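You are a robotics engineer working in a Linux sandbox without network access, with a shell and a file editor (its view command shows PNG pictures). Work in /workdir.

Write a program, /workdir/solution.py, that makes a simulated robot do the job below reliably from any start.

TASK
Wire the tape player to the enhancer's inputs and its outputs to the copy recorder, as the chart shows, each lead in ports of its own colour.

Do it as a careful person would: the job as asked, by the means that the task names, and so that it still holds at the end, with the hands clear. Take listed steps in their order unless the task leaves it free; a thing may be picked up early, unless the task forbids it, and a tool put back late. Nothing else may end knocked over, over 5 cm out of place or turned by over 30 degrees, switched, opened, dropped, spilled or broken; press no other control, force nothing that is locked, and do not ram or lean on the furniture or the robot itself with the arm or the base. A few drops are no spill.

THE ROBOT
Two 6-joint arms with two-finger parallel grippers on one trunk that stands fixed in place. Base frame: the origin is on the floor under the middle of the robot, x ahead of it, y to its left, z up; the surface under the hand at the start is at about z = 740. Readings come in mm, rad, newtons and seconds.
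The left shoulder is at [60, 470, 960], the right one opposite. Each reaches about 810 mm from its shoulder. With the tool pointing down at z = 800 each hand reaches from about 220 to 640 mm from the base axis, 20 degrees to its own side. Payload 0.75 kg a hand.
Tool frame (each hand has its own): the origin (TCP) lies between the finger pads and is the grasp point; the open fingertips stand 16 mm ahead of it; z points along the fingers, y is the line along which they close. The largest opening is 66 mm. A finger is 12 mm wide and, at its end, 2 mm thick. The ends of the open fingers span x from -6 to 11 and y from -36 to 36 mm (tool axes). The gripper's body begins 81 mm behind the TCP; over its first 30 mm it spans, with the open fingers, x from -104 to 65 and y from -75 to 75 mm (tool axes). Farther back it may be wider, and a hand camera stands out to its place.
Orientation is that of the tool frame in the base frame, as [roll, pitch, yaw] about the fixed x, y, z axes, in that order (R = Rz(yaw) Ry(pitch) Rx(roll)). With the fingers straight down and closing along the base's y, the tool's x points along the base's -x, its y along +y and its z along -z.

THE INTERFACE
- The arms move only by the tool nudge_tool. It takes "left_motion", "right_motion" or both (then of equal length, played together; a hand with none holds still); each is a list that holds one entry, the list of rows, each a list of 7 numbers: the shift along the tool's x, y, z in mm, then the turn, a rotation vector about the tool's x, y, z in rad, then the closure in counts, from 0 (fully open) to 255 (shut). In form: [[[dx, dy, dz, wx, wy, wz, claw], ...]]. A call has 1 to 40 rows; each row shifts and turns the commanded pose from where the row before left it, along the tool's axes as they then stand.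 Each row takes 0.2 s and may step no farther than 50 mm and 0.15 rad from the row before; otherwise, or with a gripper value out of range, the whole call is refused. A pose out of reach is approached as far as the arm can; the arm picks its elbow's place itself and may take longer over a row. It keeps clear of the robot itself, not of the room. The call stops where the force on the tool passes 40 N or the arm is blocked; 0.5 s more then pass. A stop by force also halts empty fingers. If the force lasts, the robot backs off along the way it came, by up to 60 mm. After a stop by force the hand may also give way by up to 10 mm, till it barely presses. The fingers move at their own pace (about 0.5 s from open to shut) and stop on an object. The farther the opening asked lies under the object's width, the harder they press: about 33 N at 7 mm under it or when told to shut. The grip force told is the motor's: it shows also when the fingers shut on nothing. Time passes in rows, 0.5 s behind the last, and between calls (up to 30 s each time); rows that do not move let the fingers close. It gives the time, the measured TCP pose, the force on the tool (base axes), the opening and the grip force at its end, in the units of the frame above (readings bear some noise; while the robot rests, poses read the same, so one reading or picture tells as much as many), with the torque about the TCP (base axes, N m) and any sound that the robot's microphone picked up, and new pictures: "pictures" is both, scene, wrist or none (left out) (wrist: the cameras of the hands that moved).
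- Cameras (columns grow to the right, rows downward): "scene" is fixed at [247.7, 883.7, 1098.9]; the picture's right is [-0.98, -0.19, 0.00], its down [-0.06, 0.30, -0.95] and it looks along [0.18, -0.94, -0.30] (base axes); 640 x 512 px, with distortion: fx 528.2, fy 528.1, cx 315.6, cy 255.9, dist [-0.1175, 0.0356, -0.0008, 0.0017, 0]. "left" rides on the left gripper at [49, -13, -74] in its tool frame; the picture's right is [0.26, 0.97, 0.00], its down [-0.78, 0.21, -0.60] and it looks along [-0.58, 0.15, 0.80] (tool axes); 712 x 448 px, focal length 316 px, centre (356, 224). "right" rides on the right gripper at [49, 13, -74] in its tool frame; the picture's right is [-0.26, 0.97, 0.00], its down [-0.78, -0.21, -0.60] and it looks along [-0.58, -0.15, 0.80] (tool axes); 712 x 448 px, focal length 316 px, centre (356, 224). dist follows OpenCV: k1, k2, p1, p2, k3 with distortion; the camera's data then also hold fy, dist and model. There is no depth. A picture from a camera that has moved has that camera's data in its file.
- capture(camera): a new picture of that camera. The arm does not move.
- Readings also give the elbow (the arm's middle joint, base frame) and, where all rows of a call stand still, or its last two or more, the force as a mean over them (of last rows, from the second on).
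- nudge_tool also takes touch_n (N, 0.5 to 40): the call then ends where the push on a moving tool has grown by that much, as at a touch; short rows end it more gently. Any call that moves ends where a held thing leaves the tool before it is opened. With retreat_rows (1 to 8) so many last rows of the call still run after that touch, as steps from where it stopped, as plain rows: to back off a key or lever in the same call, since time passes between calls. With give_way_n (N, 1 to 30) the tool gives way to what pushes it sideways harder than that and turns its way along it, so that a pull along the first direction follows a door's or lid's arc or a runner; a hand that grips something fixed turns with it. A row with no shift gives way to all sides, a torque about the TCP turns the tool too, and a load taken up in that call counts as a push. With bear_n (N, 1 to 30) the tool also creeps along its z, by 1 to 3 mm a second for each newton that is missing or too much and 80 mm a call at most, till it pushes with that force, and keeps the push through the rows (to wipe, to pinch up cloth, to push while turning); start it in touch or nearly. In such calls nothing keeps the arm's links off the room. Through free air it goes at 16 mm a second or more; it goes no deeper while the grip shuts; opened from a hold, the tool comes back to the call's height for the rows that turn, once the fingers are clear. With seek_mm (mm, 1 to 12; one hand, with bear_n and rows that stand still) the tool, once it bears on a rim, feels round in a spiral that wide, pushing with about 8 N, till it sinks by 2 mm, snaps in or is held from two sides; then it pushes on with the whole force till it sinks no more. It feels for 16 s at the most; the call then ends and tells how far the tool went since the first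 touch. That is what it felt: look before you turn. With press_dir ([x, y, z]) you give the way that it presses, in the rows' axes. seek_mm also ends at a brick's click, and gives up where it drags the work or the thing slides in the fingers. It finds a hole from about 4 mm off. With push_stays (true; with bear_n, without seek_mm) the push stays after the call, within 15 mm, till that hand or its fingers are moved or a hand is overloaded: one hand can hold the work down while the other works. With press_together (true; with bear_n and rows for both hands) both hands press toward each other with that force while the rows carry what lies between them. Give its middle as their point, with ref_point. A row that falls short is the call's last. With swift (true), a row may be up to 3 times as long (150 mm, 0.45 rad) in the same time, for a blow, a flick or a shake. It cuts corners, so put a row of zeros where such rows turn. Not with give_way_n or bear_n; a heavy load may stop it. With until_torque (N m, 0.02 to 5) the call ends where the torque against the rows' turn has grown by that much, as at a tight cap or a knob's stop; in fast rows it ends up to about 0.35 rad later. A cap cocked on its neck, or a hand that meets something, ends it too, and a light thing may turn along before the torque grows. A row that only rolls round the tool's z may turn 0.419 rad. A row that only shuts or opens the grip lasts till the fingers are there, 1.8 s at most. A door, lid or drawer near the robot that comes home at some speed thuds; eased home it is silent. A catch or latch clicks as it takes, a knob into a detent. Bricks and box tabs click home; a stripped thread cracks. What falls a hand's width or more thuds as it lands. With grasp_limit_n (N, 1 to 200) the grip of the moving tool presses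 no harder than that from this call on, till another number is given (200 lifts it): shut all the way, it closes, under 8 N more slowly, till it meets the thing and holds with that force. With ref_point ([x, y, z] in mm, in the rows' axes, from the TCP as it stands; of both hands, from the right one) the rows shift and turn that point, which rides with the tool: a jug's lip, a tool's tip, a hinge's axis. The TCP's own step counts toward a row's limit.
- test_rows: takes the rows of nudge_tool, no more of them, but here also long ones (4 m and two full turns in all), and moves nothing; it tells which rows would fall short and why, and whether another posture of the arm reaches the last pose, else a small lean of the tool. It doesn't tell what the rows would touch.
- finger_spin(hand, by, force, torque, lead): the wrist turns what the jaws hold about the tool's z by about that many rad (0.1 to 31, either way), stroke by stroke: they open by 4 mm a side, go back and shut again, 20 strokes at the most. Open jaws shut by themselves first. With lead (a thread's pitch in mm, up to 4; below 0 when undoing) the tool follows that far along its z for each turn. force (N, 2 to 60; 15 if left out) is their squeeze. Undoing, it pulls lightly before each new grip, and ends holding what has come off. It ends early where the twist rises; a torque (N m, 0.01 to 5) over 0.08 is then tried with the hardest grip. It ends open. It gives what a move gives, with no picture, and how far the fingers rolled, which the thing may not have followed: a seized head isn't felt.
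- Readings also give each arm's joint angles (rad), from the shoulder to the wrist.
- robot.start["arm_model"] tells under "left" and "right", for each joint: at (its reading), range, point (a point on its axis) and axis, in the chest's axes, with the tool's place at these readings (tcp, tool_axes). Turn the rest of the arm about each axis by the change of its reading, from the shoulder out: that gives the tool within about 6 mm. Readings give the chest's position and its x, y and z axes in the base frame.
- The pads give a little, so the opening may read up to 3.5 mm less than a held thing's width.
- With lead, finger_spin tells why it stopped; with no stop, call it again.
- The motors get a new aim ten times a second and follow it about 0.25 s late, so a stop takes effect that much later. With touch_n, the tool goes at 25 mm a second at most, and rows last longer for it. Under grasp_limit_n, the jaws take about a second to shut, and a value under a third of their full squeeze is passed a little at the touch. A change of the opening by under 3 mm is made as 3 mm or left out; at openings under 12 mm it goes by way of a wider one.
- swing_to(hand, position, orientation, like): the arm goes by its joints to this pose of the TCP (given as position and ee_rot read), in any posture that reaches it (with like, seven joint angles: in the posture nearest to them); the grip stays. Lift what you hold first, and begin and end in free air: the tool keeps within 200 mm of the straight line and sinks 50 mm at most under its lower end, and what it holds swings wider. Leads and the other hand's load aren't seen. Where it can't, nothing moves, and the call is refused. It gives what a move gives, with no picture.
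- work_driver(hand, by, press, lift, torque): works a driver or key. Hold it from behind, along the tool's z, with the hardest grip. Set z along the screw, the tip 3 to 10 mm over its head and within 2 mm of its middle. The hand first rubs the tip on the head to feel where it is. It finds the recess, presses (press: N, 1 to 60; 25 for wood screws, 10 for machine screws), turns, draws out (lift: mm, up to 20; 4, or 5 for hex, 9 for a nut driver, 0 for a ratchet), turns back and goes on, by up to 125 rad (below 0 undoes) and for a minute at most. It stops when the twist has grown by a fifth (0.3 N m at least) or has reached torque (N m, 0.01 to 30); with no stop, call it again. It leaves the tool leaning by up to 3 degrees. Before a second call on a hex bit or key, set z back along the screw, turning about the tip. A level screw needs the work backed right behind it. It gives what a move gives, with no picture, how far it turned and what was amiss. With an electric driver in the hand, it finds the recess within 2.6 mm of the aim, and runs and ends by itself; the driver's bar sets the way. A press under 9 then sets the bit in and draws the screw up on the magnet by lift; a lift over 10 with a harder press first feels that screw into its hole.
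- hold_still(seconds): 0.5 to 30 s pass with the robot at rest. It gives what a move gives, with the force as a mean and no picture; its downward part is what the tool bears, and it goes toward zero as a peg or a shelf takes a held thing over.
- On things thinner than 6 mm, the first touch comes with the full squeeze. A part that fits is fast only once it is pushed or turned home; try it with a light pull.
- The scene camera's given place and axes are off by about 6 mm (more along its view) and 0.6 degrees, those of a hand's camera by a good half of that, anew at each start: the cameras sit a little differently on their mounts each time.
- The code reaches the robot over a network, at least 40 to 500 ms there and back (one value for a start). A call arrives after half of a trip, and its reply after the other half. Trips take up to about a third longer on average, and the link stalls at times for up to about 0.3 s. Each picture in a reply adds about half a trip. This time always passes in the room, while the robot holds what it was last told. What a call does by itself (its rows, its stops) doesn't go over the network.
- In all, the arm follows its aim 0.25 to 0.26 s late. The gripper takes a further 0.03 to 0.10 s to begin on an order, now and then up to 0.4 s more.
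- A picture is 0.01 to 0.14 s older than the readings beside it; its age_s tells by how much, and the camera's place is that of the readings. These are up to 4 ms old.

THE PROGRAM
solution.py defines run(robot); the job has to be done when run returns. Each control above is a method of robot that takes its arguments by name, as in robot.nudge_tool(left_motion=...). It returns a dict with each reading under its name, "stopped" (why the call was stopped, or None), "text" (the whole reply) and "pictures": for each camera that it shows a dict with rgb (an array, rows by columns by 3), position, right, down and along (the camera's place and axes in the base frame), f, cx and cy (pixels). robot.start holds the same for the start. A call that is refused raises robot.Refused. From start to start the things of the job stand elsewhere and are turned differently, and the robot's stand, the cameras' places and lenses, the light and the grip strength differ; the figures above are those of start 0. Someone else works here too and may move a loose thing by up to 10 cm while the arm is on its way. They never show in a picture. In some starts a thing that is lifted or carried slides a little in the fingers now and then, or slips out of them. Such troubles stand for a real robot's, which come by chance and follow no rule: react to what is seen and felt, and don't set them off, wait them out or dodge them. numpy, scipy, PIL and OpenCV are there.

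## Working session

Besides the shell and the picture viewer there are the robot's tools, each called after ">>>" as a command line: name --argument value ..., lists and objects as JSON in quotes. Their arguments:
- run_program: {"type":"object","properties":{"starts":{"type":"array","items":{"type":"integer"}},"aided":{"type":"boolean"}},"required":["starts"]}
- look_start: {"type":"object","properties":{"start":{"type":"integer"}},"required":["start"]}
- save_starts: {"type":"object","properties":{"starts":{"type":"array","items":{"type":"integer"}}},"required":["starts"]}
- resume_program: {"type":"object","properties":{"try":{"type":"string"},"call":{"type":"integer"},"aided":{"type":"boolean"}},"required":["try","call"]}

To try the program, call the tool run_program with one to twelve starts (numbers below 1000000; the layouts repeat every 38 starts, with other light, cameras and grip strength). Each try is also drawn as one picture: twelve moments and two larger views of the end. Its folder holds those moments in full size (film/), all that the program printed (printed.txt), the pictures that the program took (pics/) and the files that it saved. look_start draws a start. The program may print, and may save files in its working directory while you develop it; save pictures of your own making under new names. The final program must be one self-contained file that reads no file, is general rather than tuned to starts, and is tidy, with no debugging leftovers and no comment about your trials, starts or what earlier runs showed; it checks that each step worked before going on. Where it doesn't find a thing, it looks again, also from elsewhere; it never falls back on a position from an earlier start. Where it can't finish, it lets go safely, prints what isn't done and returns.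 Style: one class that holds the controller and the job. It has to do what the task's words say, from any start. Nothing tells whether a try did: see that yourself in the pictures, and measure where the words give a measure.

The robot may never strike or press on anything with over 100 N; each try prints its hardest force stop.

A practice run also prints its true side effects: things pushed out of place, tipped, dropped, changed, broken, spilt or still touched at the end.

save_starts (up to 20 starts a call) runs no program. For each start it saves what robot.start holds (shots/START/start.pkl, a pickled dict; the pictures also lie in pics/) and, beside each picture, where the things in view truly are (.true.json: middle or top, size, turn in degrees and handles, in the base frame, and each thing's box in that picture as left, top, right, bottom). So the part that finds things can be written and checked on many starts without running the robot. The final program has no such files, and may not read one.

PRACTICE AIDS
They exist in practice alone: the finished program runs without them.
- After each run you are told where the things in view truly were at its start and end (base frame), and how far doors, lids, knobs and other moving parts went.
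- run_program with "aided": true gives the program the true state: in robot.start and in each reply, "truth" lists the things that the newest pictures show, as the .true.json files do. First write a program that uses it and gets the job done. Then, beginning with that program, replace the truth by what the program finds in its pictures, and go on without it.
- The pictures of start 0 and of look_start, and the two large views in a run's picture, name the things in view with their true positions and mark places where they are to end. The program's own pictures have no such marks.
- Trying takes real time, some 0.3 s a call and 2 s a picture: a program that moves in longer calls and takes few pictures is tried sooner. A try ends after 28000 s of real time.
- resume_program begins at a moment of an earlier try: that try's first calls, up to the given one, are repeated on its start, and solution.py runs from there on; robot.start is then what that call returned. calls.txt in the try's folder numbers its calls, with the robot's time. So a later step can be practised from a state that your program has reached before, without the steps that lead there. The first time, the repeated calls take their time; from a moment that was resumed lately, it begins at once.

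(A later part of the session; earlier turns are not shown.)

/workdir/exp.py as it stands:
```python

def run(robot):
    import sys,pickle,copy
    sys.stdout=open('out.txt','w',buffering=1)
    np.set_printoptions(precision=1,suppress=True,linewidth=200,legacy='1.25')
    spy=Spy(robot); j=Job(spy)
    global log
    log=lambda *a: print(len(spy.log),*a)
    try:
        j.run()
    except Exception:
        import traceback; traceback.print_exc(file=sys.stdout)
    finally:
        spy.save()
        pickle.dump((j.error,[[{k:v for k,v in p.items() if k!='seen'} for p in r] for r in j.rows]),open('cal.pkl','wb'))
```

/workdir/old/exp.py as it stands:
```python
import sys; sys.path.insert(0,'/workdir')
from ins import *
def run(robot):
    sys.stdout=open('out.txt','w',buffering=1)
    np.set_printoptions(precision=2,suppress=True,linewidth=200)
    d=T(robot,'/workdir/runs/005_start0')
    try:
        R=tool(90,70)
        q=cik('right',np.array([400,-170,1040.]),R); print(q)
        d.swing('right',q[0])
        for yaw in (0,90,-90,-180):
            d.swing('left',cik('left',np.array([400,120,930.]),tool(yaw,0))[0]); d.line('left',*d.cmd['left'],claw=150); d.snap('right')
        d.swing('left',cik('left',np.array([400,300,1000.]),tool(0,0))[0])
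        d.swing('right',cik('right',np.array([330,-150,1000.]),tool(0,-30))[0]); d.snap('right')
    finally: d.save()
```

View /workdir/v/a.png

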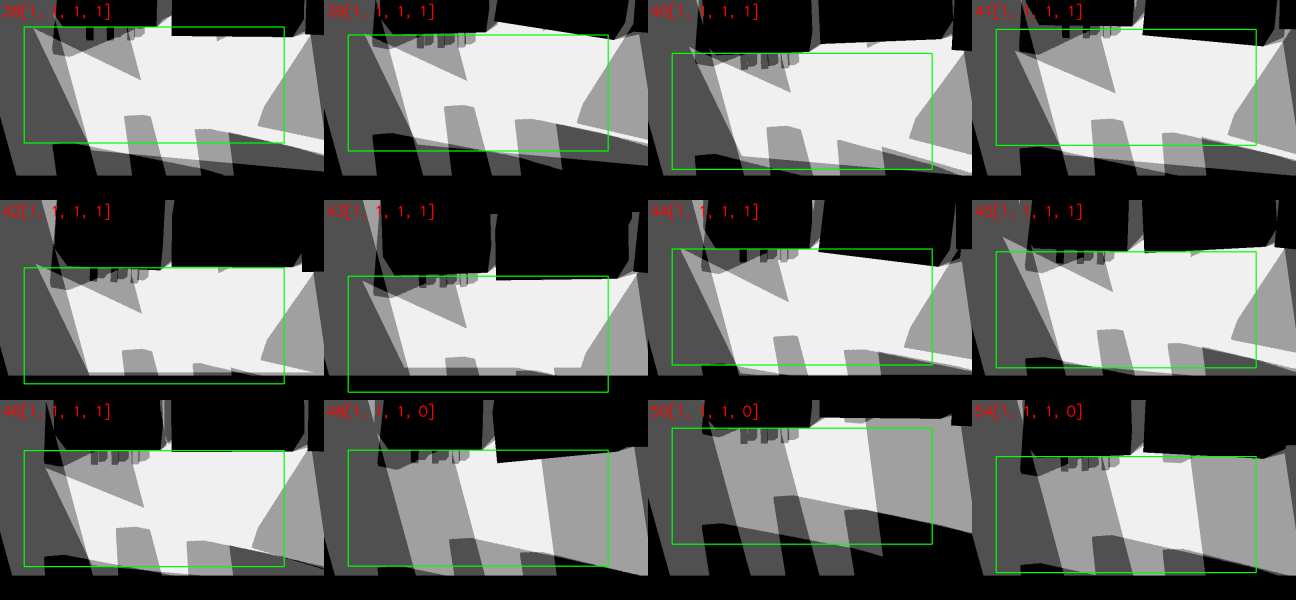

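```bash
cd /workdir && wc job.py harness.py exp.py && sed -n 1,420p job.py
```

```text
 1104  7547 61932 job.py
   33   148  1231 harness.py
   15    37   523 exp.py
 1152  7732 63686 total
"""Wires the tape player to the enhancer's inputs and the enhancer's outputs to the copy recorder."""
from functools import lru_cache
from itertools import product

import cv2
import numpy as np
from scipy.spatial.transform import Rotation

HANDS = {'left': 1, 'right': -1}
COLOURS = ('red', 'yellow', 'white')
UP = np.array([0., 0., 1.])

UPPER_ARM, FOREARM, HAND_LENGTH, UPPER_ARM_BEND = 305.9, 300.0, 199.7, 0.1958
SHOULDER = np.array([60., 470., 960.])
JOINTS = [0, 1, 3, 4, 5, 6]
FLANGE = np.array([[0., 0., 1.], [0., 1., 0.], [-1., 0., 0.]])
PARKED = np.array([0.0, -0.2, 1.7, 0.0, 1.6, 0.0])

TABLE = 740.0
PORT_HEIGHT = 790.0
DISC = 24.5
TIP = 26.0
OVERVIEWS = (((150, 380, -12, 30), (280, 300, -15, 28), (40, 320, -25, 22)),
             ((380, 330, 0, 25), (200, 280, 15, 28), (-20, 340, -45, 20), (100, 300, -10, 10)))
PITCH = 45.0
STIFFNESS = 1000 * np.array([70, 250, 240, 50, 70, 10.4])
OPEN, AJAR, SHUT = 0, 145, 255
BACKLASH = np.radians([0.9, 2.6, 1.9, 1.2, 1.0, 1.2])
LYING = 746.5
CABLE = 400
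CHART_CORNER, CHART_SIZE = np.array([120, -700]), (600, 1400)
ERROR_SPREAD = np.r_[np.radians([2.0] * 6), [2.5] * 3, np.radians([0.4] * 3)]


def unit(v):
    return v / np.maximum(np.linalg.norm(v, axis=-1, keepdims=True), 1e-9)


def turn(axis, angle):
    """Rotation matrices about a coordinate axis."""
    angle = np.asarray(angle, float)
    m = np.zeros(angle.shape + (3, 3))
    j, k = (axis + 1) % 3, (axis + 2) % 3
    m[..., axis, axis] = 1
    m[..., j, j] = m[..., k, k] = np.cos(angle)
    m[..., k, j] = np.sin(angle)
    m[..., j, k] = -np.sin(angle)
    return m


def spin(vector):
    return Rotation.from_rotvec(vector).as_matrix()


def basis(z):
    """Axes whose third is z."""
    x = unit(np.cross([0., 1., 0.], z))
    return np.array([x, np.cross(z, x), z]).T


def box(origin, axes, low, high):
    """A box as its middle, its axes and its half sizes."""
    return origin + axes @ np.add(low, high) / 2, axes, np.subtract(high, low) / 2


def row_frame(row):
    """The middle of a row of ports, and axes that point into its device, to the left and up."""
    across = unit((row[0]['place'] - row[-1]['place']) * [1, 1, 0])
    return (row[0]['place'] + row[-1]['place']) / 2, np.array([np.cross(across, UP), across, UP]).T


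def attitude(heading, lean, roll=0.0):
    """Tool axes with the fingers down, leaning toward a heading and rolled about it (degrees)."""
    heading, lean, roll = np.radians([heading, lean, roll])
    return turn(2, heading) @ turn(0, roll) @ turn(1, -lean) @ np.diag([-1., 1., -1.])


def forward(hand, q):
    """Place and axes of the tool at the joint angles q."""
    side, q = HANDS[hand], np.asarray(q)
    pitch = q[..., 1] + q[..., 2] - np.pi / 2
    out = UPPER_ARM * np.sin(q[..., 1] + UPPER_ARM_BEND) + FOREARM * np.cos(pitch)
    up = UPPER_ARM * np.cos(q[..., 1] + UPPER_ARM_BEND) - FOREARM * np.sin(pitch)
    axes = (turn(2, -side * q[..., 0]) @ turn(1, pitch) @ turn(0, -side * q[..., 3])
            @ turn(1, q[..., 4]) @ turn(0, -side * q[..., 5]) @ FLANGE)
    wrist = np.stack([out * np.cos(q[..., 0]), -side * out * np.sin(q[..., 0]), up], -1)
    return SHOULDER * [1, side, 1] + wrist + HAND_LENGTH * axes[..., 2], axes


def inverse(hand, place, axes):
    """Joint angles for a pose of the tool, elbow up and wrist bent down; None if out of reach."""
    side = HANDS[hand]
    wrist = place - HAND_LENGTH * axes[:, 2] - SHOULDER * [1, side, 1]
    span = np.linalg.norm(wrist)
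    if not 150 < span < UPPER_ARM + FOREARM - 4:
        return None
    azimuth = np.arctan2(wrist[1], wrist[0])
    rise = np.arcsin(wrist[2] / span)
    shoulder = np.pi / 2 - rise - UPPER_ARM_BEND - np.arccos(
        (UPPER_ARM ** 2 + span ** 2 - FOREARM ** 2) / (2 * UPPER_ARM * span))
    pitch = np.arccos((FOREARM ** 2 + span ** 2 - UPPER_ARM ** 2) / (2 * FOREARM * span)) - rise
    m = (turn(2, azimuth) @ turn(1, pitch)).T @ axes @ FLANGE.T
    return np.array([-side * azimuth, shoulder, pitch + np.pi / 2 - shoulder,
                     -side * np.arctan2(m[1, 0], -m[2, 0]), np.arccos(np.clip(m[0, 0], -1, 1)),
                     -side * np.arctan2(m[0, 1], m[0, 2])])


def finger_corners(side, opening):
    """Corners of one finger in the tool frame, at its end, its shoulder and its root."""
    return np.array([[(x, side * (opening / 2 + y), z) for x, y in ((low, 0), (high, 0), (high, thick), (low, thick))]
                     for low, high, thick, z in ((-3, 10, 2, 16), (-25, 30, 27, -45), (-20, 22, 27, -72))], float)


@lru_cache
def hand_shape(side, opening):
    """Points along the edges of the fingers, their rail, the cameras and the wrist, in the tool frame."""
    def block(xs, ys, zs):
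        return [[(xs[i], ys[j], z) for i, j in ((0, 0), (1, 0), (1, 1), (0, 1))] for z in zs]

    parts = [finger_corners(1, opening), finger_corners(-1, opening), block((-20, 20), (-76, 76), (-75, -97)),
             block((40, 66), (-13 * side - 12, -13 * side + 12), (-70, -96)),
             block((-115, -40), (-24, 24), (-95, -135)), block((-35, 30), (-30, 30), (-97, -225))]
    points = []
    for rings in map(np.array, parts):
        for starts, ends in ((rings, np.roll(rings, 1, 1)), (rings[:-1], rings[1:])):
            for a, b in zip(starts.reshape(-1, 3), ends.reshape(-1, 3)):
                points.append(np.linspace(a, b, 2 + int(np.linalg.norm(b - a) / 14))[:-1])
    return np.vstack(points)


def sample(image, pixels):
    """The image's values at fractional pixels."""
    grid = np.asarray(pixels, np.float32).reshape(-1, pixels.shape[-2], 2)
    values = cv2.remap(image, grid, None, cv2.INTER_LINEAR, borderMode=cv2.BORDER_REPLICATE)
    return values.reshape(pixels.shape[:-1] + image.shape[2:])


def find_discs(rgb, focal, centre):
    """The ports' coloured discs in a picture, as (colour, middle over the focal length, distance)."""
    image = rgb.astype(np.float32)
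    red = cv2.GaussianBlur(image[..., 0], (0, 0), 0.6)
    angles = np.linspace(0, 2 * np.pi, 40, endpoint=False)
    circle = np.c_[np.cos(angles), np.sin(angles)]
    discs = []
    for level in (45, 60, 80, 105, 135, 170, 210):
        contours, tree = cv2.findContours((red > level).astype(np.uint8), cv2.RETR_CCOMP, cv2.CHAIN_APPROX_NONE)
        for contour, node in zip(contours, tree[0] if contours else []):
            if node[3] >= 0 or not 24 < len(contour) < 420:
                continue
            middle, size, tilt = cv2.fitEllipse(contour)
            middle, size = np.array(middle), np.array(size)
            if not (size.min() > max(6, 0.33 * size.max()) and 11 < size.max() < 130):
                continue
            shape = turn(2, np.radians(tilt))[:2, :2] * (size / 2 + 0.5)
            radii = np.linalg.norm((contour[:, 0] - middle) @ np.linalg.inv(shape).T, axis=1)
            if radii.std() * np.sqrt(size.prod()) / 2 > 0.45 + 0.006 * size.max():
                continue
            if any(np.linalg.norm(other[1] * focal + centre - middle) < size.min() / 2 for other in discs):
                continue
            rim = circle @ shape.T
            hole, inner, outer, around = (sample(image, middle + np.multiply.outer(k, rim)).reshape(-1, 3)
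                                          for k in ([0, 0.08, 0.16], [0.44], [0.84], [1.3]))
            r, g, b = np.median(np.vstack([inner, outer]), 0)
            if (r < 1.5 * np.percentile(around[:, 0], 75) or np.percentile(inner[:, 0], 25) < 0.55 * r
                    or hole[:, 0].min() > 0.85 * r):
                continue
            steps = np.linspace(0.8, 1.25, 19)
            fall = np.clip(-np.diff(sample(red, middle + steps[:, None] * rim[:, None])), 0, None) ** 2 + 1e-6
            edge = fall @ (steps[1:] + steps[:-1]) / 2 / fall.sum(1)
            outline = middle + edge[:, None] * rim - centre
            middle = np.array(cv2.fitEllipse(outline.astype(np.float32))[0]) / focal
            rays = unit(np.c_[outline, np.full(len(outline), focal)]) @ basis(unit(np.r_[middle, 1]))
            width = max(cv2.fitEllipse((1000 * rays[:, :2] / rays[:, 2:]).astype(np.float32))[1]) / 1000
            colour = 'red' if g < 0.45 * r else 'yellow' if b < 0.45 * g else 'white'
            discs.append((colour, middle, DISC / width))
    return discs


def ramp(x, low, high):
    return np.clip((x - low) / (high - low), 0, 1)


def direction(heading):
    return np.stack([np.cos(heading), np.sin(heading)], -1)


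def on_chart(chart, places):
    """The chart's values at places on the table."""
    return sample(chart, (places[..., :2] - CHART_CORNER)[..., ::-1])


def patch(along, across):
    return np.array([(a, b) for a in along for b in across], float)


def around(chart, thing, part):
    """The chart's values on a patch that is laid out along and across a plug or a piece of cable."""
    return on_chart(chart, thing['place'][:2] + part @ turn(2, -thing['heading'])[:2, :2])


def crowding(chart, thing):
    """How much of the room that the fingers need about a plug or a piece of cable is taken by other leads."""
    number, own = COLOURS.index(thing['colour']), 5 if thing['behind'] else 10
    part = patch(range(-8, 9), range(-15, 16))
    tints = ramp(around(chart, thing, part)[:, :3], 0.4, 0.8)
    tints[np.abs(part[:, 1]) < own, number] = 0
    return tints.max(1).mean()


def find_plugs(chart, doubt=0.0):
    """Plugs lying on the table: a coloured body with a dark boot and a cable at its back."""
    parts = (patch(range(-11, 12, 2), (-4, -2, 0, 2, 4)), patch(range(-12, 13, 3), (-11, -9, 9, 11)),
             patch((16, 18, 20), (-5, -4, 4, 5)), patch((-16, -18, -20), (-6, -5, 5, 6)),
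             patch((-17, -19, -21), (-1, 1)), patch((-27, -30, -33), (-3, -1.5, 0, 1.5, 3)))

    def match(number, poses):
        ahead, aside = direction(poses[:, 2:]), direction(poses[:, 2:] + np.pi / 2)
        body, flanks, front, back, boot, cable = (
            on_chart(chart, poses[:, None, :2] + part[:, :1] * ahead + part[:, 1:] * aside) for part in parts)
        filled = np.minimum(1, body[..., number] + 0.7 * (body[..., :3].sum(2) - body[..., number])).mean(1)
        shape = filled - 0.7 * flanks[..., number].mean(1) - 0.25 * (front + back)[..., number].mean(1)
        tail = 0.6 * (boot[..., 3] - boot[..., number]).mean(1) + 0.4 * cable[..., number].reshape(-1, 3, 5).max(2).mean(1)
        return shape + 0.3 * tail, shape

    plugs = []
    for number, colour in enumerate(COLOURS):
        bulk = cv2.GaussianBlur(chart[..., number], (0, 0), 4)
        for peak in np.argwhere((bulk > 0.5) & (bulk == cv2.dilate(bulk, np.ones((9, 9), np.uint8)))):
            pose = np.r_[peak + CHART_CORNER, 0]
            for shifts, turns in ((np.arange(-8, 9, 2), np.arange(0, 360, 15)), (np.arange(-2, 2.1, 0.5), np.arange(-12, 13, 2))):
                poses = pose + np.stack(np.meshgrid(shifts, shifts, np.radians(turns)), -1).reshape(-1, 3)
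                score, shape = match(number, poses)
                best = score.argmax()
                pose = poses[best]
            if shape[best] > 0.65 - doubt and score[best] > 0.85 - doubt:
                near = np.exp((score - score[best]) / 0.01)
                pose = near @ poses / near.sum()
                plugs.append(dict(colour=colour, place=np.r_[pose[:2], LYING], heading=pose[2], behind=0, score=score[best]))
    plugs.sort(key=lambda plug: -plug['score'])
    return [plug for i, plug in enumerate(plugs)
            if all(np.linalg.norm(plug['place'] - better['place']) > 11 for better in plugs[:i])]


def trace(chart, plug):
    """The course of a plug's cable, as far as it can be seen, in steps of five millimetres."""
    number = COLOURS.index(plug['colour'])
    own = cv2.GaussianBlur(chart[..., number], (0, 0), 1.0)
    hidden = np.maximum(chart[..., :3].sum(2) - chart[..., number], 1 - chart[..., 4])
    gain = np.maximum(1.5 * ramp(own, 0.05, 0.7) - 0.8, 0.6 * np.minimum(hidden, 1) - 0.8).astype(np.float32)
    bends = np.radians([-27, -16, -7, 0, 7, 16, 27])
    headings, scores = np.array([plug['heading'] + np.pi]), np.zeros(1)
    paths = (plug['place'][:2] + 23 * direction(headings))[:, None]
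    best = 0, paths[0]
    for _ in range(CABLE // 5):
        headings = (headings[:, None] + bends).ravel()
        paths = np.repeat(paths, len(bends), 0)
        ends = paths[:, -1] + 5 * direction(headings)
        scores = (scores[:, None] - 2 * bends ** 2).ravel() + on_chart(gain, ends)
        scores -= 2 * (np.linalg.norm(paths[:, :-2] - ends[:, None], axis=2) < 5).any(1)
        order = np.argsort(-scores)
        cells = np.c_[ends // 2, headings % (2 * np.pi) // 0.2][order]
        keep = order[np.sort(np.unique(cells, axis=0, return_index=True)[1])[:120]]
        headings, scores, paths = headings[keep], scores[keep], np.concatenate([paths[keep], ends[keep, None]], 1)
        if scores[0] > best[0]:
            best = scores[0], paths[0]
        elif scores[0] < best[0] - 5:
            break
    return best[1]


def plug_outline(middles, axes):
    """Pieces of a plug's outline as a camera sees them: their middles, their normals away from the colour, their lengths."""
    toward = np.sum(middles * axes, 1, keepdims=True) * axes - middles
    graze = np.arccos(np.minimum(6.5 / np.linalg.norm(toward, axis=1, keepdims=True), 1))
    toward = unit(toward)
    aside = np.cross(axes, toward)
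    places, steps = [], []
    for count, along, radius, angle in (
            (8, (-13, 12), (6.5, 6.5), (graze, graze)), (8, (12, -13), (6.5, 6.5), (-graze, -graze)),
            (10, (13, 13), (6.4, 6.4), (graze, -graze)), (5, (-13.6, -13.6), (6.4, 6.4), (2.5, graze)),
            (5, (-13.6, -13.6), (6.4, 6.4), (-graze, -2.5)), (10, (-14, -14), (3.95, 3.95), (-1.7, 1.7)),
            (2, (-14, -18), (3.95, 3.55), (1.7, 1.7)), (2, (-18, -14), (3.55, 3.95), (-1.7, -1.7)),
            (5, (-24.6, -24.6), (1.9, 1.9), (1.5, -1.5))):
        part = np.linspace(0, 1, count + 1)
        along, radius, angle = ((first + part * (last - first))[..., None] for first, last in (along, radius, angle))
        points = (middles[:, None] + along * axes[:, None]
                  + radius * (np.cos(angle) * toward[:, None] + np.sin(angle) * aside[:, None]))
        points = points[..., :2] / points[..., 2:]
        places.append((points[:, 1:] + points[:, :-1]) / 2)
        steps.append(np.diff(points, axis=1))
    steps = np.hstack(steps)
    return np.hstack(places), unit(steps[..., ::-1] * [-1, 1]), np.linalg.norm(steps, axis=2)


def fit_plug(view, colour, middle, axis, moves, tilts):
    """Fits a plug's outline to a picture, shifting and tilting a guess by multiples of the given vectors."""
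    r, g, b = np.moveaxis(view['rgb'].astype(np.float32), 2, 0)
    tint = np.maximum({'red': r - 1.45 * g, 'yellow': g - 1.5 * b, 'white': b}[colour], 0)
    layers = np.dstack([r, g, b, tint])
    random = np.random.default_rng(0)
    mean, spread = np.zeros(len(moves) + len(tilts)), np.eye(len(moves) + len(tilts))
    for width in (3, 2.5, 2, 2, 1.5, 1.5, 1, 1, 1, 1):
        image = cv2.GaussianBlur(layers, (0, 0), 0.6 * width)
        x = random.multivariate_normal(mean, spread, 4000 if width > 2 else 800)
        outline, normals, lengths = plug_outline(middle + x[:, :len(moves)] @ moves, unit(axis + x[:, len(moves):] @ tilts))
        pixels = outline * view['focal'] + view['centre']
        step = sample(image, pixels - width * normals) - sample(image, pixels + width * normals)
        edges = sum(rise / (np.abs(rise) + 20) for rise in (step[..., 3], np.linalg.norm(step[..., :3], axis=2) / 1.5))
        contrast = (edges * lengths).sum(1) / (lengths.sum(1) + 0.3)
        best = np.argsort(0.004 * (x ** 2).sum(1) - contrast)[:60]
        mean, spread = x[best].mean(0), 1.8 * np.cov(x[best].T)
    return middle + mean[:len(moves)] @ moves, unit(axis + mean[len(moves):] @ tilts), contrast[best].mean()


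class Job:
    def __init__(self, robot):
        self.robot = robot
        self.state = robot.start
        self.aim = {hand: None for hand in HANDS}
        self.claw = {hand: 0 for hand in HANDS}
        self.error = {hand: np.zeros(12) for hand in HANDS}
        self.limits, self.given_mount, self.views = {}, {}, []
        self.rows, self.ports, self.laid = [], [], []
        self.unchecked = set()
        for hand in HANDS:
            self.limits[hand] = np.array(robot.start['arm_model'][hand]['range'])[JOINTS]
            picture = robot.start['pictures'][hand]
            axes = Rotation.from_euler('xyz', robot.start[hand + '_ee_rot']).as_matrix()
            self.given_mount[hand] = (axes.T @ (np.array(picture['position']) - robot.start[hand + '_position']),
                                      axes.T @ np.array([picture['right'], picture['down'], picture['along']]).T)
            self.keep(hand, picture)

    def order(self, control, **arguments):
        """Gives the robot an order and listens for a plug coming out of its port."""
        reply = getattr(self.robot, control)(**arguments)
        if extra(reply) not in ([], ['taken'], ['heard: snap']):
            log('    !', extra(reply))
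        if 'pop' in str(reply.get('heard')):
            self.unchecked.update(HANDS)
        return reply

    def reading(self, hand):
        return np.array(self.state[hand + '_joint angles'])[JOINTS]

    def joints(self, hand):
        return self.reading(hand) + self.error[hand][:6]

    def mount(self, hand, error=None):
        error = self.error[hand] if error is None else error
        place, axes = self.given_mount[hand]
        return place + error[6:9], spin(error[9:]) @ axes

    def keep(self, hand, picture):
        centre = np.array([picture['cx'], picture['cy']])
        view = dict(hand=hand, reading=self.reading(hand), opening=self.state[hand + '_grip_width'],
                    rgb=picture['rgb'], focal=picture['f'], centre=centre,
                    discs=find_discs(picture['rgb'], picture['f'], centre))
        self.views.append(view)
        return view

    def look(self, hand):
        return self.keep(hand, self.order('capture', camera=hand)['pictures'][hand])

    def camera(self, view):
        hand = view['hand']
        place, axes = forward(hand, view['reading'] + self.error[hand][:6])
        offset, turned = self.mount(hand)
        return place + axes @ offset, axes @ turned

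    def solve(self, hand, place, axes):
        """Joint angles for a pose, if it is within the joints' ranges and the wrist is well bent."""
        q = inverse(hand, place, axes)
        if q is None or q[4] < 0.3:
            return None
        low, high = self.limits[hand].T
        reading = q - self.error[hand][:6]
        return q if np.all((reading > low + 0.08) & (reading < high - 0.08)) else None

    def obstacles(self):
        """Boxes about the stand, the devices, the chart and the seated plugs."""
        boxes = [box(np.zeros(3), np.eye(3), (-180, -900, 640), (180, 900, 834))]
        for row in (self.rows[0], self.rows[1] + self.rows[2], self.rows[3]) if self.rows else ():
            if len(row) == 3:
                spans = ((0, -116, -90), (255, 116, 44)), ((150, -116, -90), (255, 116, 56))
            else:
                spans = ((-36, -151, -90), (90, 151, 0)), ((42, -125, -90), (80, 125, 18)), ((130, -220, -90), (260, 220, 220))
            boxes += [box(*row_frame(row), *span) for span in spans]
        return boxes + [box(port['place'], basis(-port['axis']), (-7, -7, 0), (7, 7, 45)) for port in self.ports if port['filled']]

    def loops(self):
        """Boxes about the room in which the cables of the seated plugs hang."""
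        boxes = []
        for row in self.rows:
            for port in row:
                if port['filled']:
                    outward = HANDS[port['hand']]
                    span = ((-35, 30 * outward - 50, 0), (25, 30 * outward + 50, 95)) if port['axis'][2] else ((-90, -30, -50), (0, 30, 5))
                    boxes.append(box(port['place'], row_frame(row)[1], *span))
        return boxes

    def clearance(self, hand, q, opening, boxes, held=None):
        """How far the hand, and a plug in it, stays from the boxes and the table at each posture."""
        place, axes = forward(hand, np.atleast_2d(q))
        shape = hand_shape(HANDS[hand], round(opening))
        if held is not None:
            shape = np.vstack([shape, held['middle'] + np.outer([-20, 0, 13, TIP], held['axis'])])
        points = place[:, None] + shape @ axes.transpose(0, 2, 1)
        room = (points[..., 2] - TABLE + 30 * (shape[:, 2] > -10)).min(1)
        for middle, box_axes, half in boxes:
            beyond = np.abs((points - middle) @ box_axes) - half
            room = np.minimum(room, (np.linalg.norm(np.maximum(beyond, 0), axis=2) + np.minimum(beyond.max(2), 0)).min(1))
        return room

    def droop(self, hand, q):
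        """How far each joint rests off its aim under gravity, and the half width of its friction band."""
        place, axes = forward(hand, q)
        reach = np.linalg.norm((place - 110 * axes[:, 2] - SHOULDER * [1, HANDS[hand], 1])[:2]) / 500
        return (np.radians([0, 1.4 * reach - 0.25, 0.55, 0, 0, 0]),
                np.radians([0.3, 0.07 + 0.75 * reach, 0.57, 0.23, 0.23, 0.39]))
```

```bash
cd /workdir && sed -n 420,860p job.py
```

```text
    def aim_for(self, hand, q, direction=0):
        sag, friction = self.droop(hand, q)
        return q - self.error[hand][:6] - sag + friction * direction

    def swing(self, hand, aim):
        place, axes = forward(hand, aim)
        self.state = self.order('swing_to', hand=hand, position=place.tolist(), like=np.insert(aim, 2, 0).tolist(),
                                orientation=Rotation.from_matrix(axes).as_euler('xyz').tolist())
        self.aim[hand] = aim

    def nudge(self, hand, rows):
        """Runs rows and tells whether they ran to their end."""
        self.state = self.order('nudge_tool', **{hand + '_motion': [rows]})
        if 'commanded pose is now the measured one' in self.state['text']:
            self.aim[hand] = self.reading(hand)
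            return False
        if self.state['stopped']:
            self.swing(hand, self.aim_for(hand, self.joints(hand)))
            return False
        return True

    def play(self, hand, aims):
        """Runs the arm through joint aims, one a row."""
        aims = np.vstack([self.aim[hand], aims])
        while True:
            places, axes = forward(hand, aims)
            back = axes[:-1].transpose(0, 2, 1)
            rows = np.c_[np.einsum('nij,nj->ni', back, np.diff(places, axis=0)),
                         Rotation.from_matrix(back @ axes[1:]).as_rotvec()]
            long = np.flatnonzero((np.linalg.norm(rows[:, :3], axis=1) > 48) | (np.linalg.norm(rows[:, 3:], axis=1) > 0.148))
            if not long.size:
                break
            aims = np.insert(aims, long + 1, (aims[long] + aims[long + 1]) / 2, axis=0)
        rows = [row + [self.claw[hand]] for row in rows.tolist()]
        for first in range(0, len(rows), 40):
            if not self.nudge(hand, rows[first:first + 40]):
                return False
        self.aim[hand] = aims[-1]
        return True

    def glide(self, hand, postures, pace=40):
        """Moves through postures in straight joint paths, starting and ending gently."""
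        postures = [self.joints(hand)] + list(postures)
        aims = [self.aim[hand]] + [self.aim_for(hand, q, np.tanh((q - before) / 0.01))
                                   for before, q in zip(postures, postures[1:])]
        dense = np.vstack([np.linspace(a, b, 30) for a, b in zip(aims, aims[1:])])
        places, axes = forward(hand, dense)
        cost = np.maximum(np.linalg.norm(np.diff(places, axis=0), axis=1) / pace,
                          Rotation.from_matrix(axes[:-1].transpose(0, 2, 1) @ axes[1:]).magnitude() / 0.14)
        cost = np.r_[0, np.cumsum(np.maximum(cost, np.abs(np.diff(dense, axis=0)).max(1) / 0.16) + 1e-9)]
        count = int(np.ceil(cost[-1] + 2))
        speed = np.minimum(1, np.minimum(np.arange(1, count + 1), np.arange(count, 0, -1)) / 3)
        marks = np.cumsum(speed) / speed.sum() * cost[-1]
        return self.play(hand, np.array([np.interp(marks, cost, joint) for joint in dense.T]).T)

    def travel(self, hand, goal, held=None, pace=40):
        """Goes to a posture on the lowest way that is clear of the obstacles and, if it can be, of the cables."""
        def spare(boxes, dense, most):
            room, places = self.clearance(hand, dense, opening, boxes, held), forward(hand, dense)[0]
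            wanted = np.min([room[end] + 0.2 * np.linalg.norm(places - places[end], axis=1) for end in (0, -1)], 0)
            return min(0, 1 + (room - np.minimum(wanted, most)).min())

        if goal is None:
            return False
        start, opening = self.joints(hand), self.state[hand + '_grip_width']
        best = None
        for rise, back, marks in product((0, 25, 50, 80, 120, 170), (0, 40), ((0.5,), (0.15, 0.5, 0.85), (0.0, 0.5, 1.0))):
            stops = [start + mark * (goal - start) for mark in marks]
            way = [start] + [self.shift_to(hand, q, forward(hand, q)[0] + [-back, 0, rise]) for q in stops] + [goal]
            dense = np.vstack([np.linspace(a, b, 8) for a, b in zip(way, way[1:])])
            rating = spare(self.obstacles(), dense, 20) + 0.15 * spare(self.loops(), dense, 0) - rise / 60
            if best is None or rating > best[0]:
                best = rating, way
            if best[0] >= -rise / 60:
                break
        return self.glide(hand, best[1][1:], pace)

    def shift_to(self, hand, q, place):
        """The posture near q, with the same wrist angles, that brings the tool as near to a place as it reaches."""
        q = q.copy()
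        for _ in range(5):
            places = forward(hand, q + np.vstack([np.zeros(6), 1e-4 * np.eye(6)[:3]]))[0]
            slope = (places[1:] - places[0]).T / 1e-4
            q[:3] += np.linalg.solve(slope.T @ slope + 1500 * np.eye(3), slope.T @ (place - places[0]))
            q[2] = max(q[2], 0.4)
        return q

    def look_at(self, hand, target, distance, heading, lean, above=0.42):
        """Takes a picture of a target from a given side, if the hand can get there."""
        axes = attitude(heading, lean)
        offset, turned = self.mount(hand)
        q = self.solve(hand, target - axes @ (offset + distance * turned @ unit(np.array([0, -above, 1]))), axes)
        if q is None or self.clearance(hand, q, 66, self.obstacles()) < 25 or self.clearance(hand, q, 66, self.loops()) < 0:
            return None
        self.claw[hand] = OPEN
        self.travel(hand, q)
        return self.look(hand)

    def look_down(self, hand, target, heading):
        """Takes a picture of a place on the table from as straight above as the hand can."""
        for swerve in (0, -30, 30, -60, 60, -90, 90, -135, 135, 180):
            for distance, lean in ((190, 0), (190, 15), (240, 0), (240, -15), (240, 25), (290, 0)):
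                view = self.look_at(hand, target, distance, heading + swerve, lean, 0.36)
                if view:
                    return view
        return self.look(hand)

    def park(self, hand):
        self.travel(hand, PARKED)

    def survey_ports(self):
        """Finds the ports from afar, then looks at them from many sides to calibrate the arms."""
        for hand in HANDS:
            self.swing(hand, self.aim_for(hand, PARKED))
        for overviews in OVERVIEWS:
            for hand, side in HANDS.items():
                for across, distance, heading, lean in overviews:
                    ahead = np.median([s['place'][0] for s in self.sightings()] + [500])
                    self.look_at(hand, np.array([ahead, side * across, PORT_HEIGHT]), distance, side * heading, lean)
                self.park(hand)
            if self.map_ports():
                break
        else:
            return False
        self.refine()
        for hand, (deck, enhancer) in (('right', self.rows[:1:-1]), ('left', self.rows[:2])):
            side = HANDS[hand]
            for distance, heading, lean in ((200, 30, 28), (190, -15, 25), (200, -55, 28)):
                self.look_at(hand, deck[1]['place'], distance, side * heading, lean)
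            for distance, heading, lean in ((200, -25, 24), (230, -80, 20), (200, -170, -60), (190, -200, -55)):
                self.look_at(hand, enhancer[1]['place'], distance, side * heading, lean, 0.33)
            self.refine()
            self.sweep(hand)
            self.park(hand)
        self.refine()
        return True

    def sweep(self, hand):
        """Pictures of this hand's half of the table before the devices."""
        side = HANDS[hand]
        middle = (self.rows[1][2]['place'] + self.rows[2][0]['place']) / 2
        views = []
        for before, across, heading, lean in ((150, 40, -90, -5), (115, 220, -90, -15), (185, 400, -90, -20)):
            target = np.array([middle[0] - before, middle[1] + side * across, TABLE])
            views.append(self.look_at(hand, target, 370, side * heading, lean, 0.1))
        return [view for view in views if view]

    def sightings(self):
        """All discs seen so far that lie at about the ports' height."""
        found = []
        for view in self.views:
            origin, axes = self.camera(view)
            for colour, middle, distance in view['discs']:
                ray = axes @ unit(np.r_[middle, 1])
                if abs(origin[2] + distance * ray[2] - PORT_HEIGHT) < 25 + 0.1 * distance:
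                    found.append(dict(view=view, colour=colour, middle=middle, distance=distance,
                                      origin=origin, ray=ray, place=origin + distance * ray))
        return found

    def cluster(self, sightings, radius):
        """Groups sightings of one colour that lie together into ports."""
        places = np.array([s['place'] for s in sightings]).reshape(-1, 3)
        colours = np.array([s['colour'] for s in sightings])
        near = (np.linalg.norm(places[:, None] - places, axis=2) < radius) & (colours[:, None] == colours)
        ports = []
        while near.size and near.sum(1).max() >= 2:
            members = np.flatnonzero(near[near.sum(1).argmax()])
            place = np.median(places[members], 0)
            ports.append(dict(colour=str(colours[members[0]]), place=place, axis=None, filled=False, tries=0, seen=[sightings[i] for i in members]))
            taken = (np.linalg.norm(places - place, axis=1) < 1.3 * radius) & (colours == colours[members[0]])
            taken[members] = True
            near[taken] = near[:, taken] = False
        return ports

    def adjust(self, ports, slack):
        """Fits the joints' offsets, the cameras' mounts and the ports' places to the sightings."""
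        seen = [s for port in ports for s in port['seen']]
        which = np.array([i for i, port in enumerate(ports) for _ in port['seen']])
        readings, hands, focal = (np.array([s['view'][key] for s in seen]) for key in ('reading', 'hand', 'focal'))
        middles, distances = (np.array([s[key] for s in seen]) for key in ('middle', 'distance'))
        normals = np.array([np.zeros(3) if ports[i]['axis'] is None else ports[i]['axis'] for i in which])
        first = np.array([port['place'] for port in ports])

        def misfit(x):
            places = x[24:].reshape(-1, 3)
            local, normal = np.zeros((2, len(seen), 3))
            for hand, error in zip(HANDS, x[:24].reshape(2, 12) * ERROR_SPREAD):
                own = hands == hand
                place, axes = forward(hand, readings[own] + error[:6])
                offset, turned = self.mount(hand, error)
                local[own] = np.einsum('nij,ni->nj', axes @ turned, places[which[own]] - place - axes @ offset)
                normal[own] = np.einsum('nij,ni->nj', axes @ turned, normals[own])
            oval = local * local[:, 2:] - DISC ** 2 / 4 * (np.sum(normal ** 2, 1)[:, None] * UP - normal * normal[:, 2:])
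            pixels = (oval[:, :2] / oval[:, 2:] - middles) * focal[:, None] / 0.8
            size = np.log(np.linalg.norm(local, axis=1) / distances) / 0.05
            return np.r_[np.c_[pixels, size].ravel(), x[:24], (places[:, 2] - PORT_HEIGHT) / 0.5, (places - first).ravel() / 100]

        x = np.r_[np.ravel([self.error[hand] / ERROR_SPREAD for hand in HANDS]), first.ravel()]
        for scale in slack:
            r = misfit(x)
            slope = np.array([misfit(x + 1e-4 * e) - r for e in np.eye(len(x))]).T / 1e-4
            weight = np.ones(len(r))
            weight[:3 * len(seen)] = np.repeat(1 / (1 + (r[:3 * len(seen)].reshape(-1, 3) ** 2).sum(1) / scale ** 2), 3)
            x -= np.linalg.solve(slope.T @ (slope * weight[:, None]), slope.T @ (weight * r))
        for hand, error in zip(HANDS, x[:24].reshape(2, 12) * ERROR_SPREAD):
            self.error[hand] = error
        for port, place in zip(ports, x[24:].reshape(-1, 3)):
            port['place'] = place
        self.fit = misfit(x)[:3 * len(seen)].reshape(-1, 3)

    def map_ports(self):
        """Finds the four rows of ports, from left to right, in the pictures taken so far."""
        self.error = {hand: np.zeros(12) for hand in HANDS}
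        sightings = self.sightings()
        own = {hand: self.cluster([s for s in sightings if s['view']['hand'] == hand], 42) for hand in HANDS}
        if not all(own.values()):
            return False
        self.adjust(own['left'] + own['right'], (30, 20, 10, 5, 3, 3))
        swings = np.radians(np.arange(-6, 6.1, 0.25))
        turned = {}
        for hand, side in HANDS.items():
            pivot = SHOULDER * [1, side, 1]
            turned[hand] = pivot + np.array([p['place'] - pivot for p in own[hand]]) @ turn(2, side * swings)
        alike = np.array([[a['colour'] == b['colour'] for b in own['right']] for a in own['left']])
        apart = np.linalg.norm(turned['left'][:, None, :, None] - turned['right'][None, :, None], axis=-1)
        votes = (alike * np.exp(-(apart / 20) ** 2)).sum((2, 3)) - 60 * np.add.outer(swings ** 2, swings ** 2)
        for hand, best in zip(HANDS, np.unravel_index(votes.argmax(), votes.shape)):
            self.error[hand][0] += swings[best]
        for radius in (35, 22):
            ports = self.cluster(self.sightings(), radius)
            self.adjust(ports, (10, 5, 3, 3))
        ports = [port for i, port in enumerate(ports)
                 if all(np.linalg.norm(port['place'] - better['place']) > DISC for better in ports[:i])]
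        ports.sort(key=lambda port: -port['place'][1])
        rows = []
        for middle in ports:
            gaps = [np.linalg.norm(port['place'] - middle['place']) for port in ports]
            row = [port for port, gap in zip(ports, gaps) if gap < 1.15 * PITCH]
            if sorted(port['colour'] for port in row) == sorted(COLOURS) and row[1] is middle:
                rows.append(row)
        if len(rows) != 4:
            return False
        self.rows, self.ports = rows, sum(rows, [])
        self.orient_ports()
        return True

    def orient_ports(self):
        for number, row in enumerate(self.rows):
            for port in row:
                port['hand'] = 'left' if number < 2 else 'right'
                port['axis'] = -UP if number in (1, 2) else unit(np.cross(row[0]['place'] - row[2]['place'], UP))

    def refine(self):
        sightings = self.sightings()
        for port in self.ports:
            port['seen'] = [s for s in sightings if s['colour'] == port['colour']
                            and np.linalg.norm(np.cross(port['place'] - s['origin'], s['ray'])) < 15
                            and np.linalg.norm(port['place'] - s['place']) < 10 + 0.1 * s['distance']]
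        self.adjust(self.ports, (8, 4, 2.5, 2.5))
        self.orient_ports()

    def chart(self, views):
        """A plan of the table at a pixel a millimetre: how red, yellow, white and dark it is, and where it was seen."""
        grid = np.dstack([np.indices(CHART_SIZE).transpose(1, 2, 0) + CHART_CORNER, np.full(CHART_SIZE, LYING)])
        chart, sharpest = np.zeros(CHART_SIZE + (5,), np.float32), np.zeros(CHART_SIZE)
        corners = np.array([(x, y, z) for x in (-1, 1) for y in (-1, 1) for z in (-1, 1)])
        for view in views:
            origin, axes = self.camera(view)
            offset, turned = self.mount(view['hand'])
            free = np.ones(view['rgb'].shape[:2], np.float32)
            free[[0, -1]] = free[:, [0, -1]] = 0
            for side in (-1, 1):
                local = (finger_corners(side, view['opening']).reshape(-1, 3) - offset) @ turned
                outline = cv2.convexHull(np.int32(local[:, :2] / np.maximum(local[:, 2:], 5) * view['focal'] + view['centre']))
                cv2.fillConvexPoly(free, outline, 0)
            local = (grid - origin) @ axes
            pixels = local[..., :2] / np.maximum(local[..., 2:], 1) * view['focal'] + view['centre']
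            seen = np.uint8(sample(cv2.erode(free, np.ones((7, 7), np.uint8)), pixels) > 0.99)
            for middle, box_axes, half in self.obstacles():
                points = middle + corners * half @ box_axes.T
                stretch = (origin[2] - LYING) / np.maximum(origin[2] - np.maximum(points[:, 2:], LYING), 10)
                shadow = (origin + stretch * (points - origin))[:, :2] - CHART_CORNER
                cv2.fillConvexPoly(seen, cv2.convexHull(np.int32(shadow[:, ::-1])), 0)
            if seen.sum() < 2000:
                continue
            image = cv2.GaussianBlur(view['rgb'].astype(np.float32), (0, 0), 0.6) + 3
            distance = np.linalg.norm(local, axis=2)
            sharpness = seen * (origin[2] - LYING) / distance ** 2
            logs = np.log(sample(image, pixels))
            r, g, b = np.moveaxis(logs - np.median(logs[sharpness > 0.35 * sharpness.max()], 0), 2, 0)
            tints = np.dstack([ramp(r - g, 0.25, 0.6) * ramp(r, -0.5, -0.1),
                               ramp(g - b, 0.3, 0.8) * ramp(g - r, -0.3, -0.1) * ramp(g, -0.1, 0.25),
                               ramp(b, 0.45, 0.85) * ramp(g - r, 0.02, 0.14)]).astype(np.float32) * seen[..., None]
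            tints = cv2.morphologyEx(tints, cv2.MORPH_TOPHAT, np.ones((23, 23), np.uint8))
            sharpness *= ramp(cv2.distanceTransform(seen, cv2.DIST_L2, 3), 0, 25)
            better = sharpness > sharpest
            chart[better] = np.dstack([tints, ramp(-r, 0.1, 0.7), seen])[better]
            sharpest[better] = sharpness[better]
        return chart

    def settle(self, hand, goal, before, tolerance, point, axis):
        """Comes to a posture again and again from one side, correcting the aim till a point of the tool is in line."""
        way = np.where(goal > before, 1, -1)
        back = -way * np.maximum(np.abs(goal - before), BACKLASH)
        lead = self.aim_for(hand, goal, way) - goal
        for trial in range(9):
            q = goal if trial else (goal + before) / 2
            if not self.play(hand, q + lead + np.outer([1, 1, 0.55, 0.2, 0], back)):
                return False
            places, axes = forward(hand, [q, self.joints(hand)])
            miss = np.subtract(*(places + axes @ point))
            log('   settle', miss)
            if trial and np.linalg.norm(np.cross(miss, axis)) < tolerance * (1 + trial / 8) and abs(miss @ axis) < 2.5:
                return True
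            lead += (q - self.joints(hand)) * (0.5 if trial else 0.9)
        return True

    def set_claw(self, hand, claw):
        self.claw[hand] = claw
        self.nudge(hand, [[0] * 6 + [claw]] * 2)
        return self.state[hand + '_grip_width']

    def grasp_pose(self, plug, lean, roll):
        """The pose in which the fingertips touch the table on both sides of a plug, and how it then sits in them."""
        axes = attitude(np.degrees(plug['heading']), lean, roll)
        tips = np.vstack([finger_corners(side, 22)[0] for side in (-1, 1)])
        depth = (plug['place'][2] - TABLE + (tips @ axes[2]).min() - 3 * axes[2, 0]) / axes[2, 2]
        held = dict(colour=plug['colour'], middle=np.array([3, 0, depth]), axis=np.r_[direction(plug['heading']), 0] @ axes)
        return plug['place'] - axes @ held['middle'], axes, held

    def seat_pose(self, held, port, swivel, gap):
        """The pose that holds a plug in line with a port, its tip a gap before it."""
        def frame(axis, side):
            normal = unit(np.cross(axis, side))
            return np.array([axis, np.cross(normal, axis), normal]).T

        side = spin(np.radians(swivel) * port['axis']) @ [0, -1 if port['axis'][2] else 1, 0]
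        axes = frame(port['axis'], side) @ frame(held['axis'], [0, 1, 0]).T
        return port['place'] - (gap + TIP) * port['axis'] - axes @ held['middle'], axes

    def ease(self, hand, poses, opening):
        """Rates poses by the room about the hand and the bend of the joints; None if one cannot be taken."""
        postures = [self.solve(hand, *pose) for pose in poses]
        if any(q is None for q in postures):
            return None
        postures = np.array(postures)
        room = self.clearance(hand, postures, opening, self.obstacles()).min()
        if room < 2:
            return None
        return min(room, 10) / 4 + 5 * min(postures[:, 4].min(), 0.7) + 4 * min(postures[:, 2].min(), 0.8), postures[0]

    def plan_seating(self, hand, held, port, start):
        """The best swivel of the hand about a port's axis, with its rating."""
        plans = []
        for swivel in range(-70, 71, 10) if port['axis'][2] else range(-30, 31, 10):
            rated = self.ease(hand, [self.seat_pose(held, port, swivel, gap) for gap in (-13, 30)], 20)
            if rated:
                plans.append((rated[0] - abs(swivel) / 25 - 0.3 * np.abs(rated[1] - start).max(), swivel))
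        return max(plans, default=None)

    def grasps(self, hand, plug, leans, rolls):
        """The ways in which a hand can take a plug, as (rating, lean, roll, posture, how it is held)."""
        for lean in leans:
            for roll in rolls:
                place, axes, held = self.grasp_pose(plug, lean, roll)
                rated = self.ease(hand, [(place + rise * UP, axes) for rise in (-1, 62)], 29)
                if rated:
                    yield rated[0] - abs(roll) / 4, lean, roll, rated[1], held

    def plan_direct(self, hand, plug, port):
        """The best lean and roll for taking a plug straight to a port, with their rating."""
        plans = []
        for rating, lean, roll, q, held in self.grasps(hand, plug, (32, 37, 42) if port['axis'][2] else (22, 28, 34, 40), (0, -7, 7)):
            seating = self.plan_seating(hand, held, port, q)
            if seating:
                plans.append((rating + seating[0] - abs(lean - 36) / 30, lean, roll))
        return max(plans, default=None)

    def inspect(self, hand, held):
        """Measures in a picture how the plug sits in the fingers; None if it is not there."""
        view = self.look(hand)
        offset, turned = self.mount(hand)
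        across = np.cross(held['axis'], [0, 1, 0])
        middle, axis, contrast = fit_plug(
            view, held['colour'], (held['middle'] - offset) @ turned, held['axis'] @ turned,
            np.array([3 * held['axis'], 2 * across, [0, 1.5, 0]]) @ turned, np.array([0.14 * across, [0, 0.03, 0]]) @ turned)
        log('  inspect', len(self.views), offset + turned @ middle, np.degrees(np.arcsin(turned @ axis))[1:], round(float(contrast), 2), self.state[hand + '_grip_width'])
        if contrast < 0.48 or self.state[hand + '_grip_width'] < 7:
            return None
        return dict(held, middle=offset + turned @ middle, axis=turned @ axis)

    def find_hole(self, view, port):
        """Where a close picture shows the hole of a port; None if it is hidden."""
        origin, axes = self.camera(view)
        steps = np.arange(-7, 7.1, 0.2)
        places = port['place'] + np.stack(np.meshgrid(steps, steps), -1).reshape(-1, 2) @ basis(port['axis'])[:, :2].T
        ring = direction(np.linspace(0, 2 * np.pi, 12, endpoint=False)) @ basis(port['axis'])[:, :2].T
        local = (places[:, None] + np.vstack([0.9 * ring, 3.2 * ring]) - origin) @ axes
        red = sample(cv2.GaussianBlur(view['rgb'][..., 0].astype(np.float32), (0, 0), 0.8),
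                     local[..., :2] / local[..., 2:] * view['focal'] + view['centre'])
        depth = (red[:, 12:].min(1) - red[:, :12].max(1)) / (red[:, 12:].mean(1) + 10)
        if depth.max() < 0.25:
            return None
        return places[depth > 0.8 * depth.max()].mean(0)

    def closer_look(self, hand, thing):
        """Finds a plug or a piece of cable again in a picture from close by; None if it is no longer there."""
        chart = self.chart([self.look_down(hand, thing['place'], np.degrees(thing['heading']))])
        if thing['behind']:
            steps = np.arange(-12, 13)
            tint = around(chart, thing, patch(range(-6, 7, 2), steps))[:, COLOURS.index(thing['colour'])].reshape(-1, len(steps))
            ridge = np.convolve(tint.mean(0), np.ones(3) / 3, 'same') - np.abs(steps) / 100
            log(' near cable', len(self.views), steps[ridge.argmax()], ridge.max())
            aside = steps[ridge.argmax()] * np.r_[direction(thing['heading'] + np.pi / 2), 0]
            return dict(thing, place=thing['place'] + aside) if ridge.max() > 0.3 else None
        near = [plug for plug in find_plugs(chart, 0.15) if plug['colour'] == thing['colour']
                and np.linalg.norm(plug['place'] - thing['place']) < 20 and np.cos(plug['heading'] - thing['heading']) > 0.8]
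        log(' near', len(self.views), [(p['place'] - thing['place'], round(np.degrees(p['heading'] - thing['heading'])), round(float(p['score']), 2), round(float(crowding(chart, p)), 3)) for p in near])
        return near[0] if near else None

    def pick(self, hand, thing, lean, roll):
        """Takes a plug or a piece of cable from the table, and tells how it should sit in the fingers."""
        thing = self.closer_look(hand, thing)
        if thing is None:
            return None
        place, axes, held = self.grasp_pose(thing, lean, roll)
        low, over, high, top = postures = [self.solve(hand, place + rise * UP, axes) for rise in (-3, 18, 38, 60)]
        if any(q is None for q in postures):
            return None
        self.claw[hand] = AJAR
        if not (self.travel(hand, top) and self.settle(hand, over, high, 1.2, held['middle'], UP)):
            return None
        sink = (low - over) / 21
        self.play(hand, self.aim[hand] + np.outer([0.4, 0.7, 0.9, 1], sink * (forward(hand, self.joints(hand))[0][2] - place[2] + 3)))
        miss = forward(hand, self.joints(hand))[0] - place
        before = self.state[hand + '_contact_force']
        self.play(hand, [self.aim[hand] - sink * np.clip(miss[2] + 3, 0, 7)])
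        log('  down', miss, before, forward(hand, self.joints(hand))[0] - place, self.state[hand + '_contact_force'])
        width = self.set_claw(hand, SHUT)
        log('  shut', forward(hand, self.joints(hand))[0] - place, self.state[hand + '_contact_force'], 'width', width)
```

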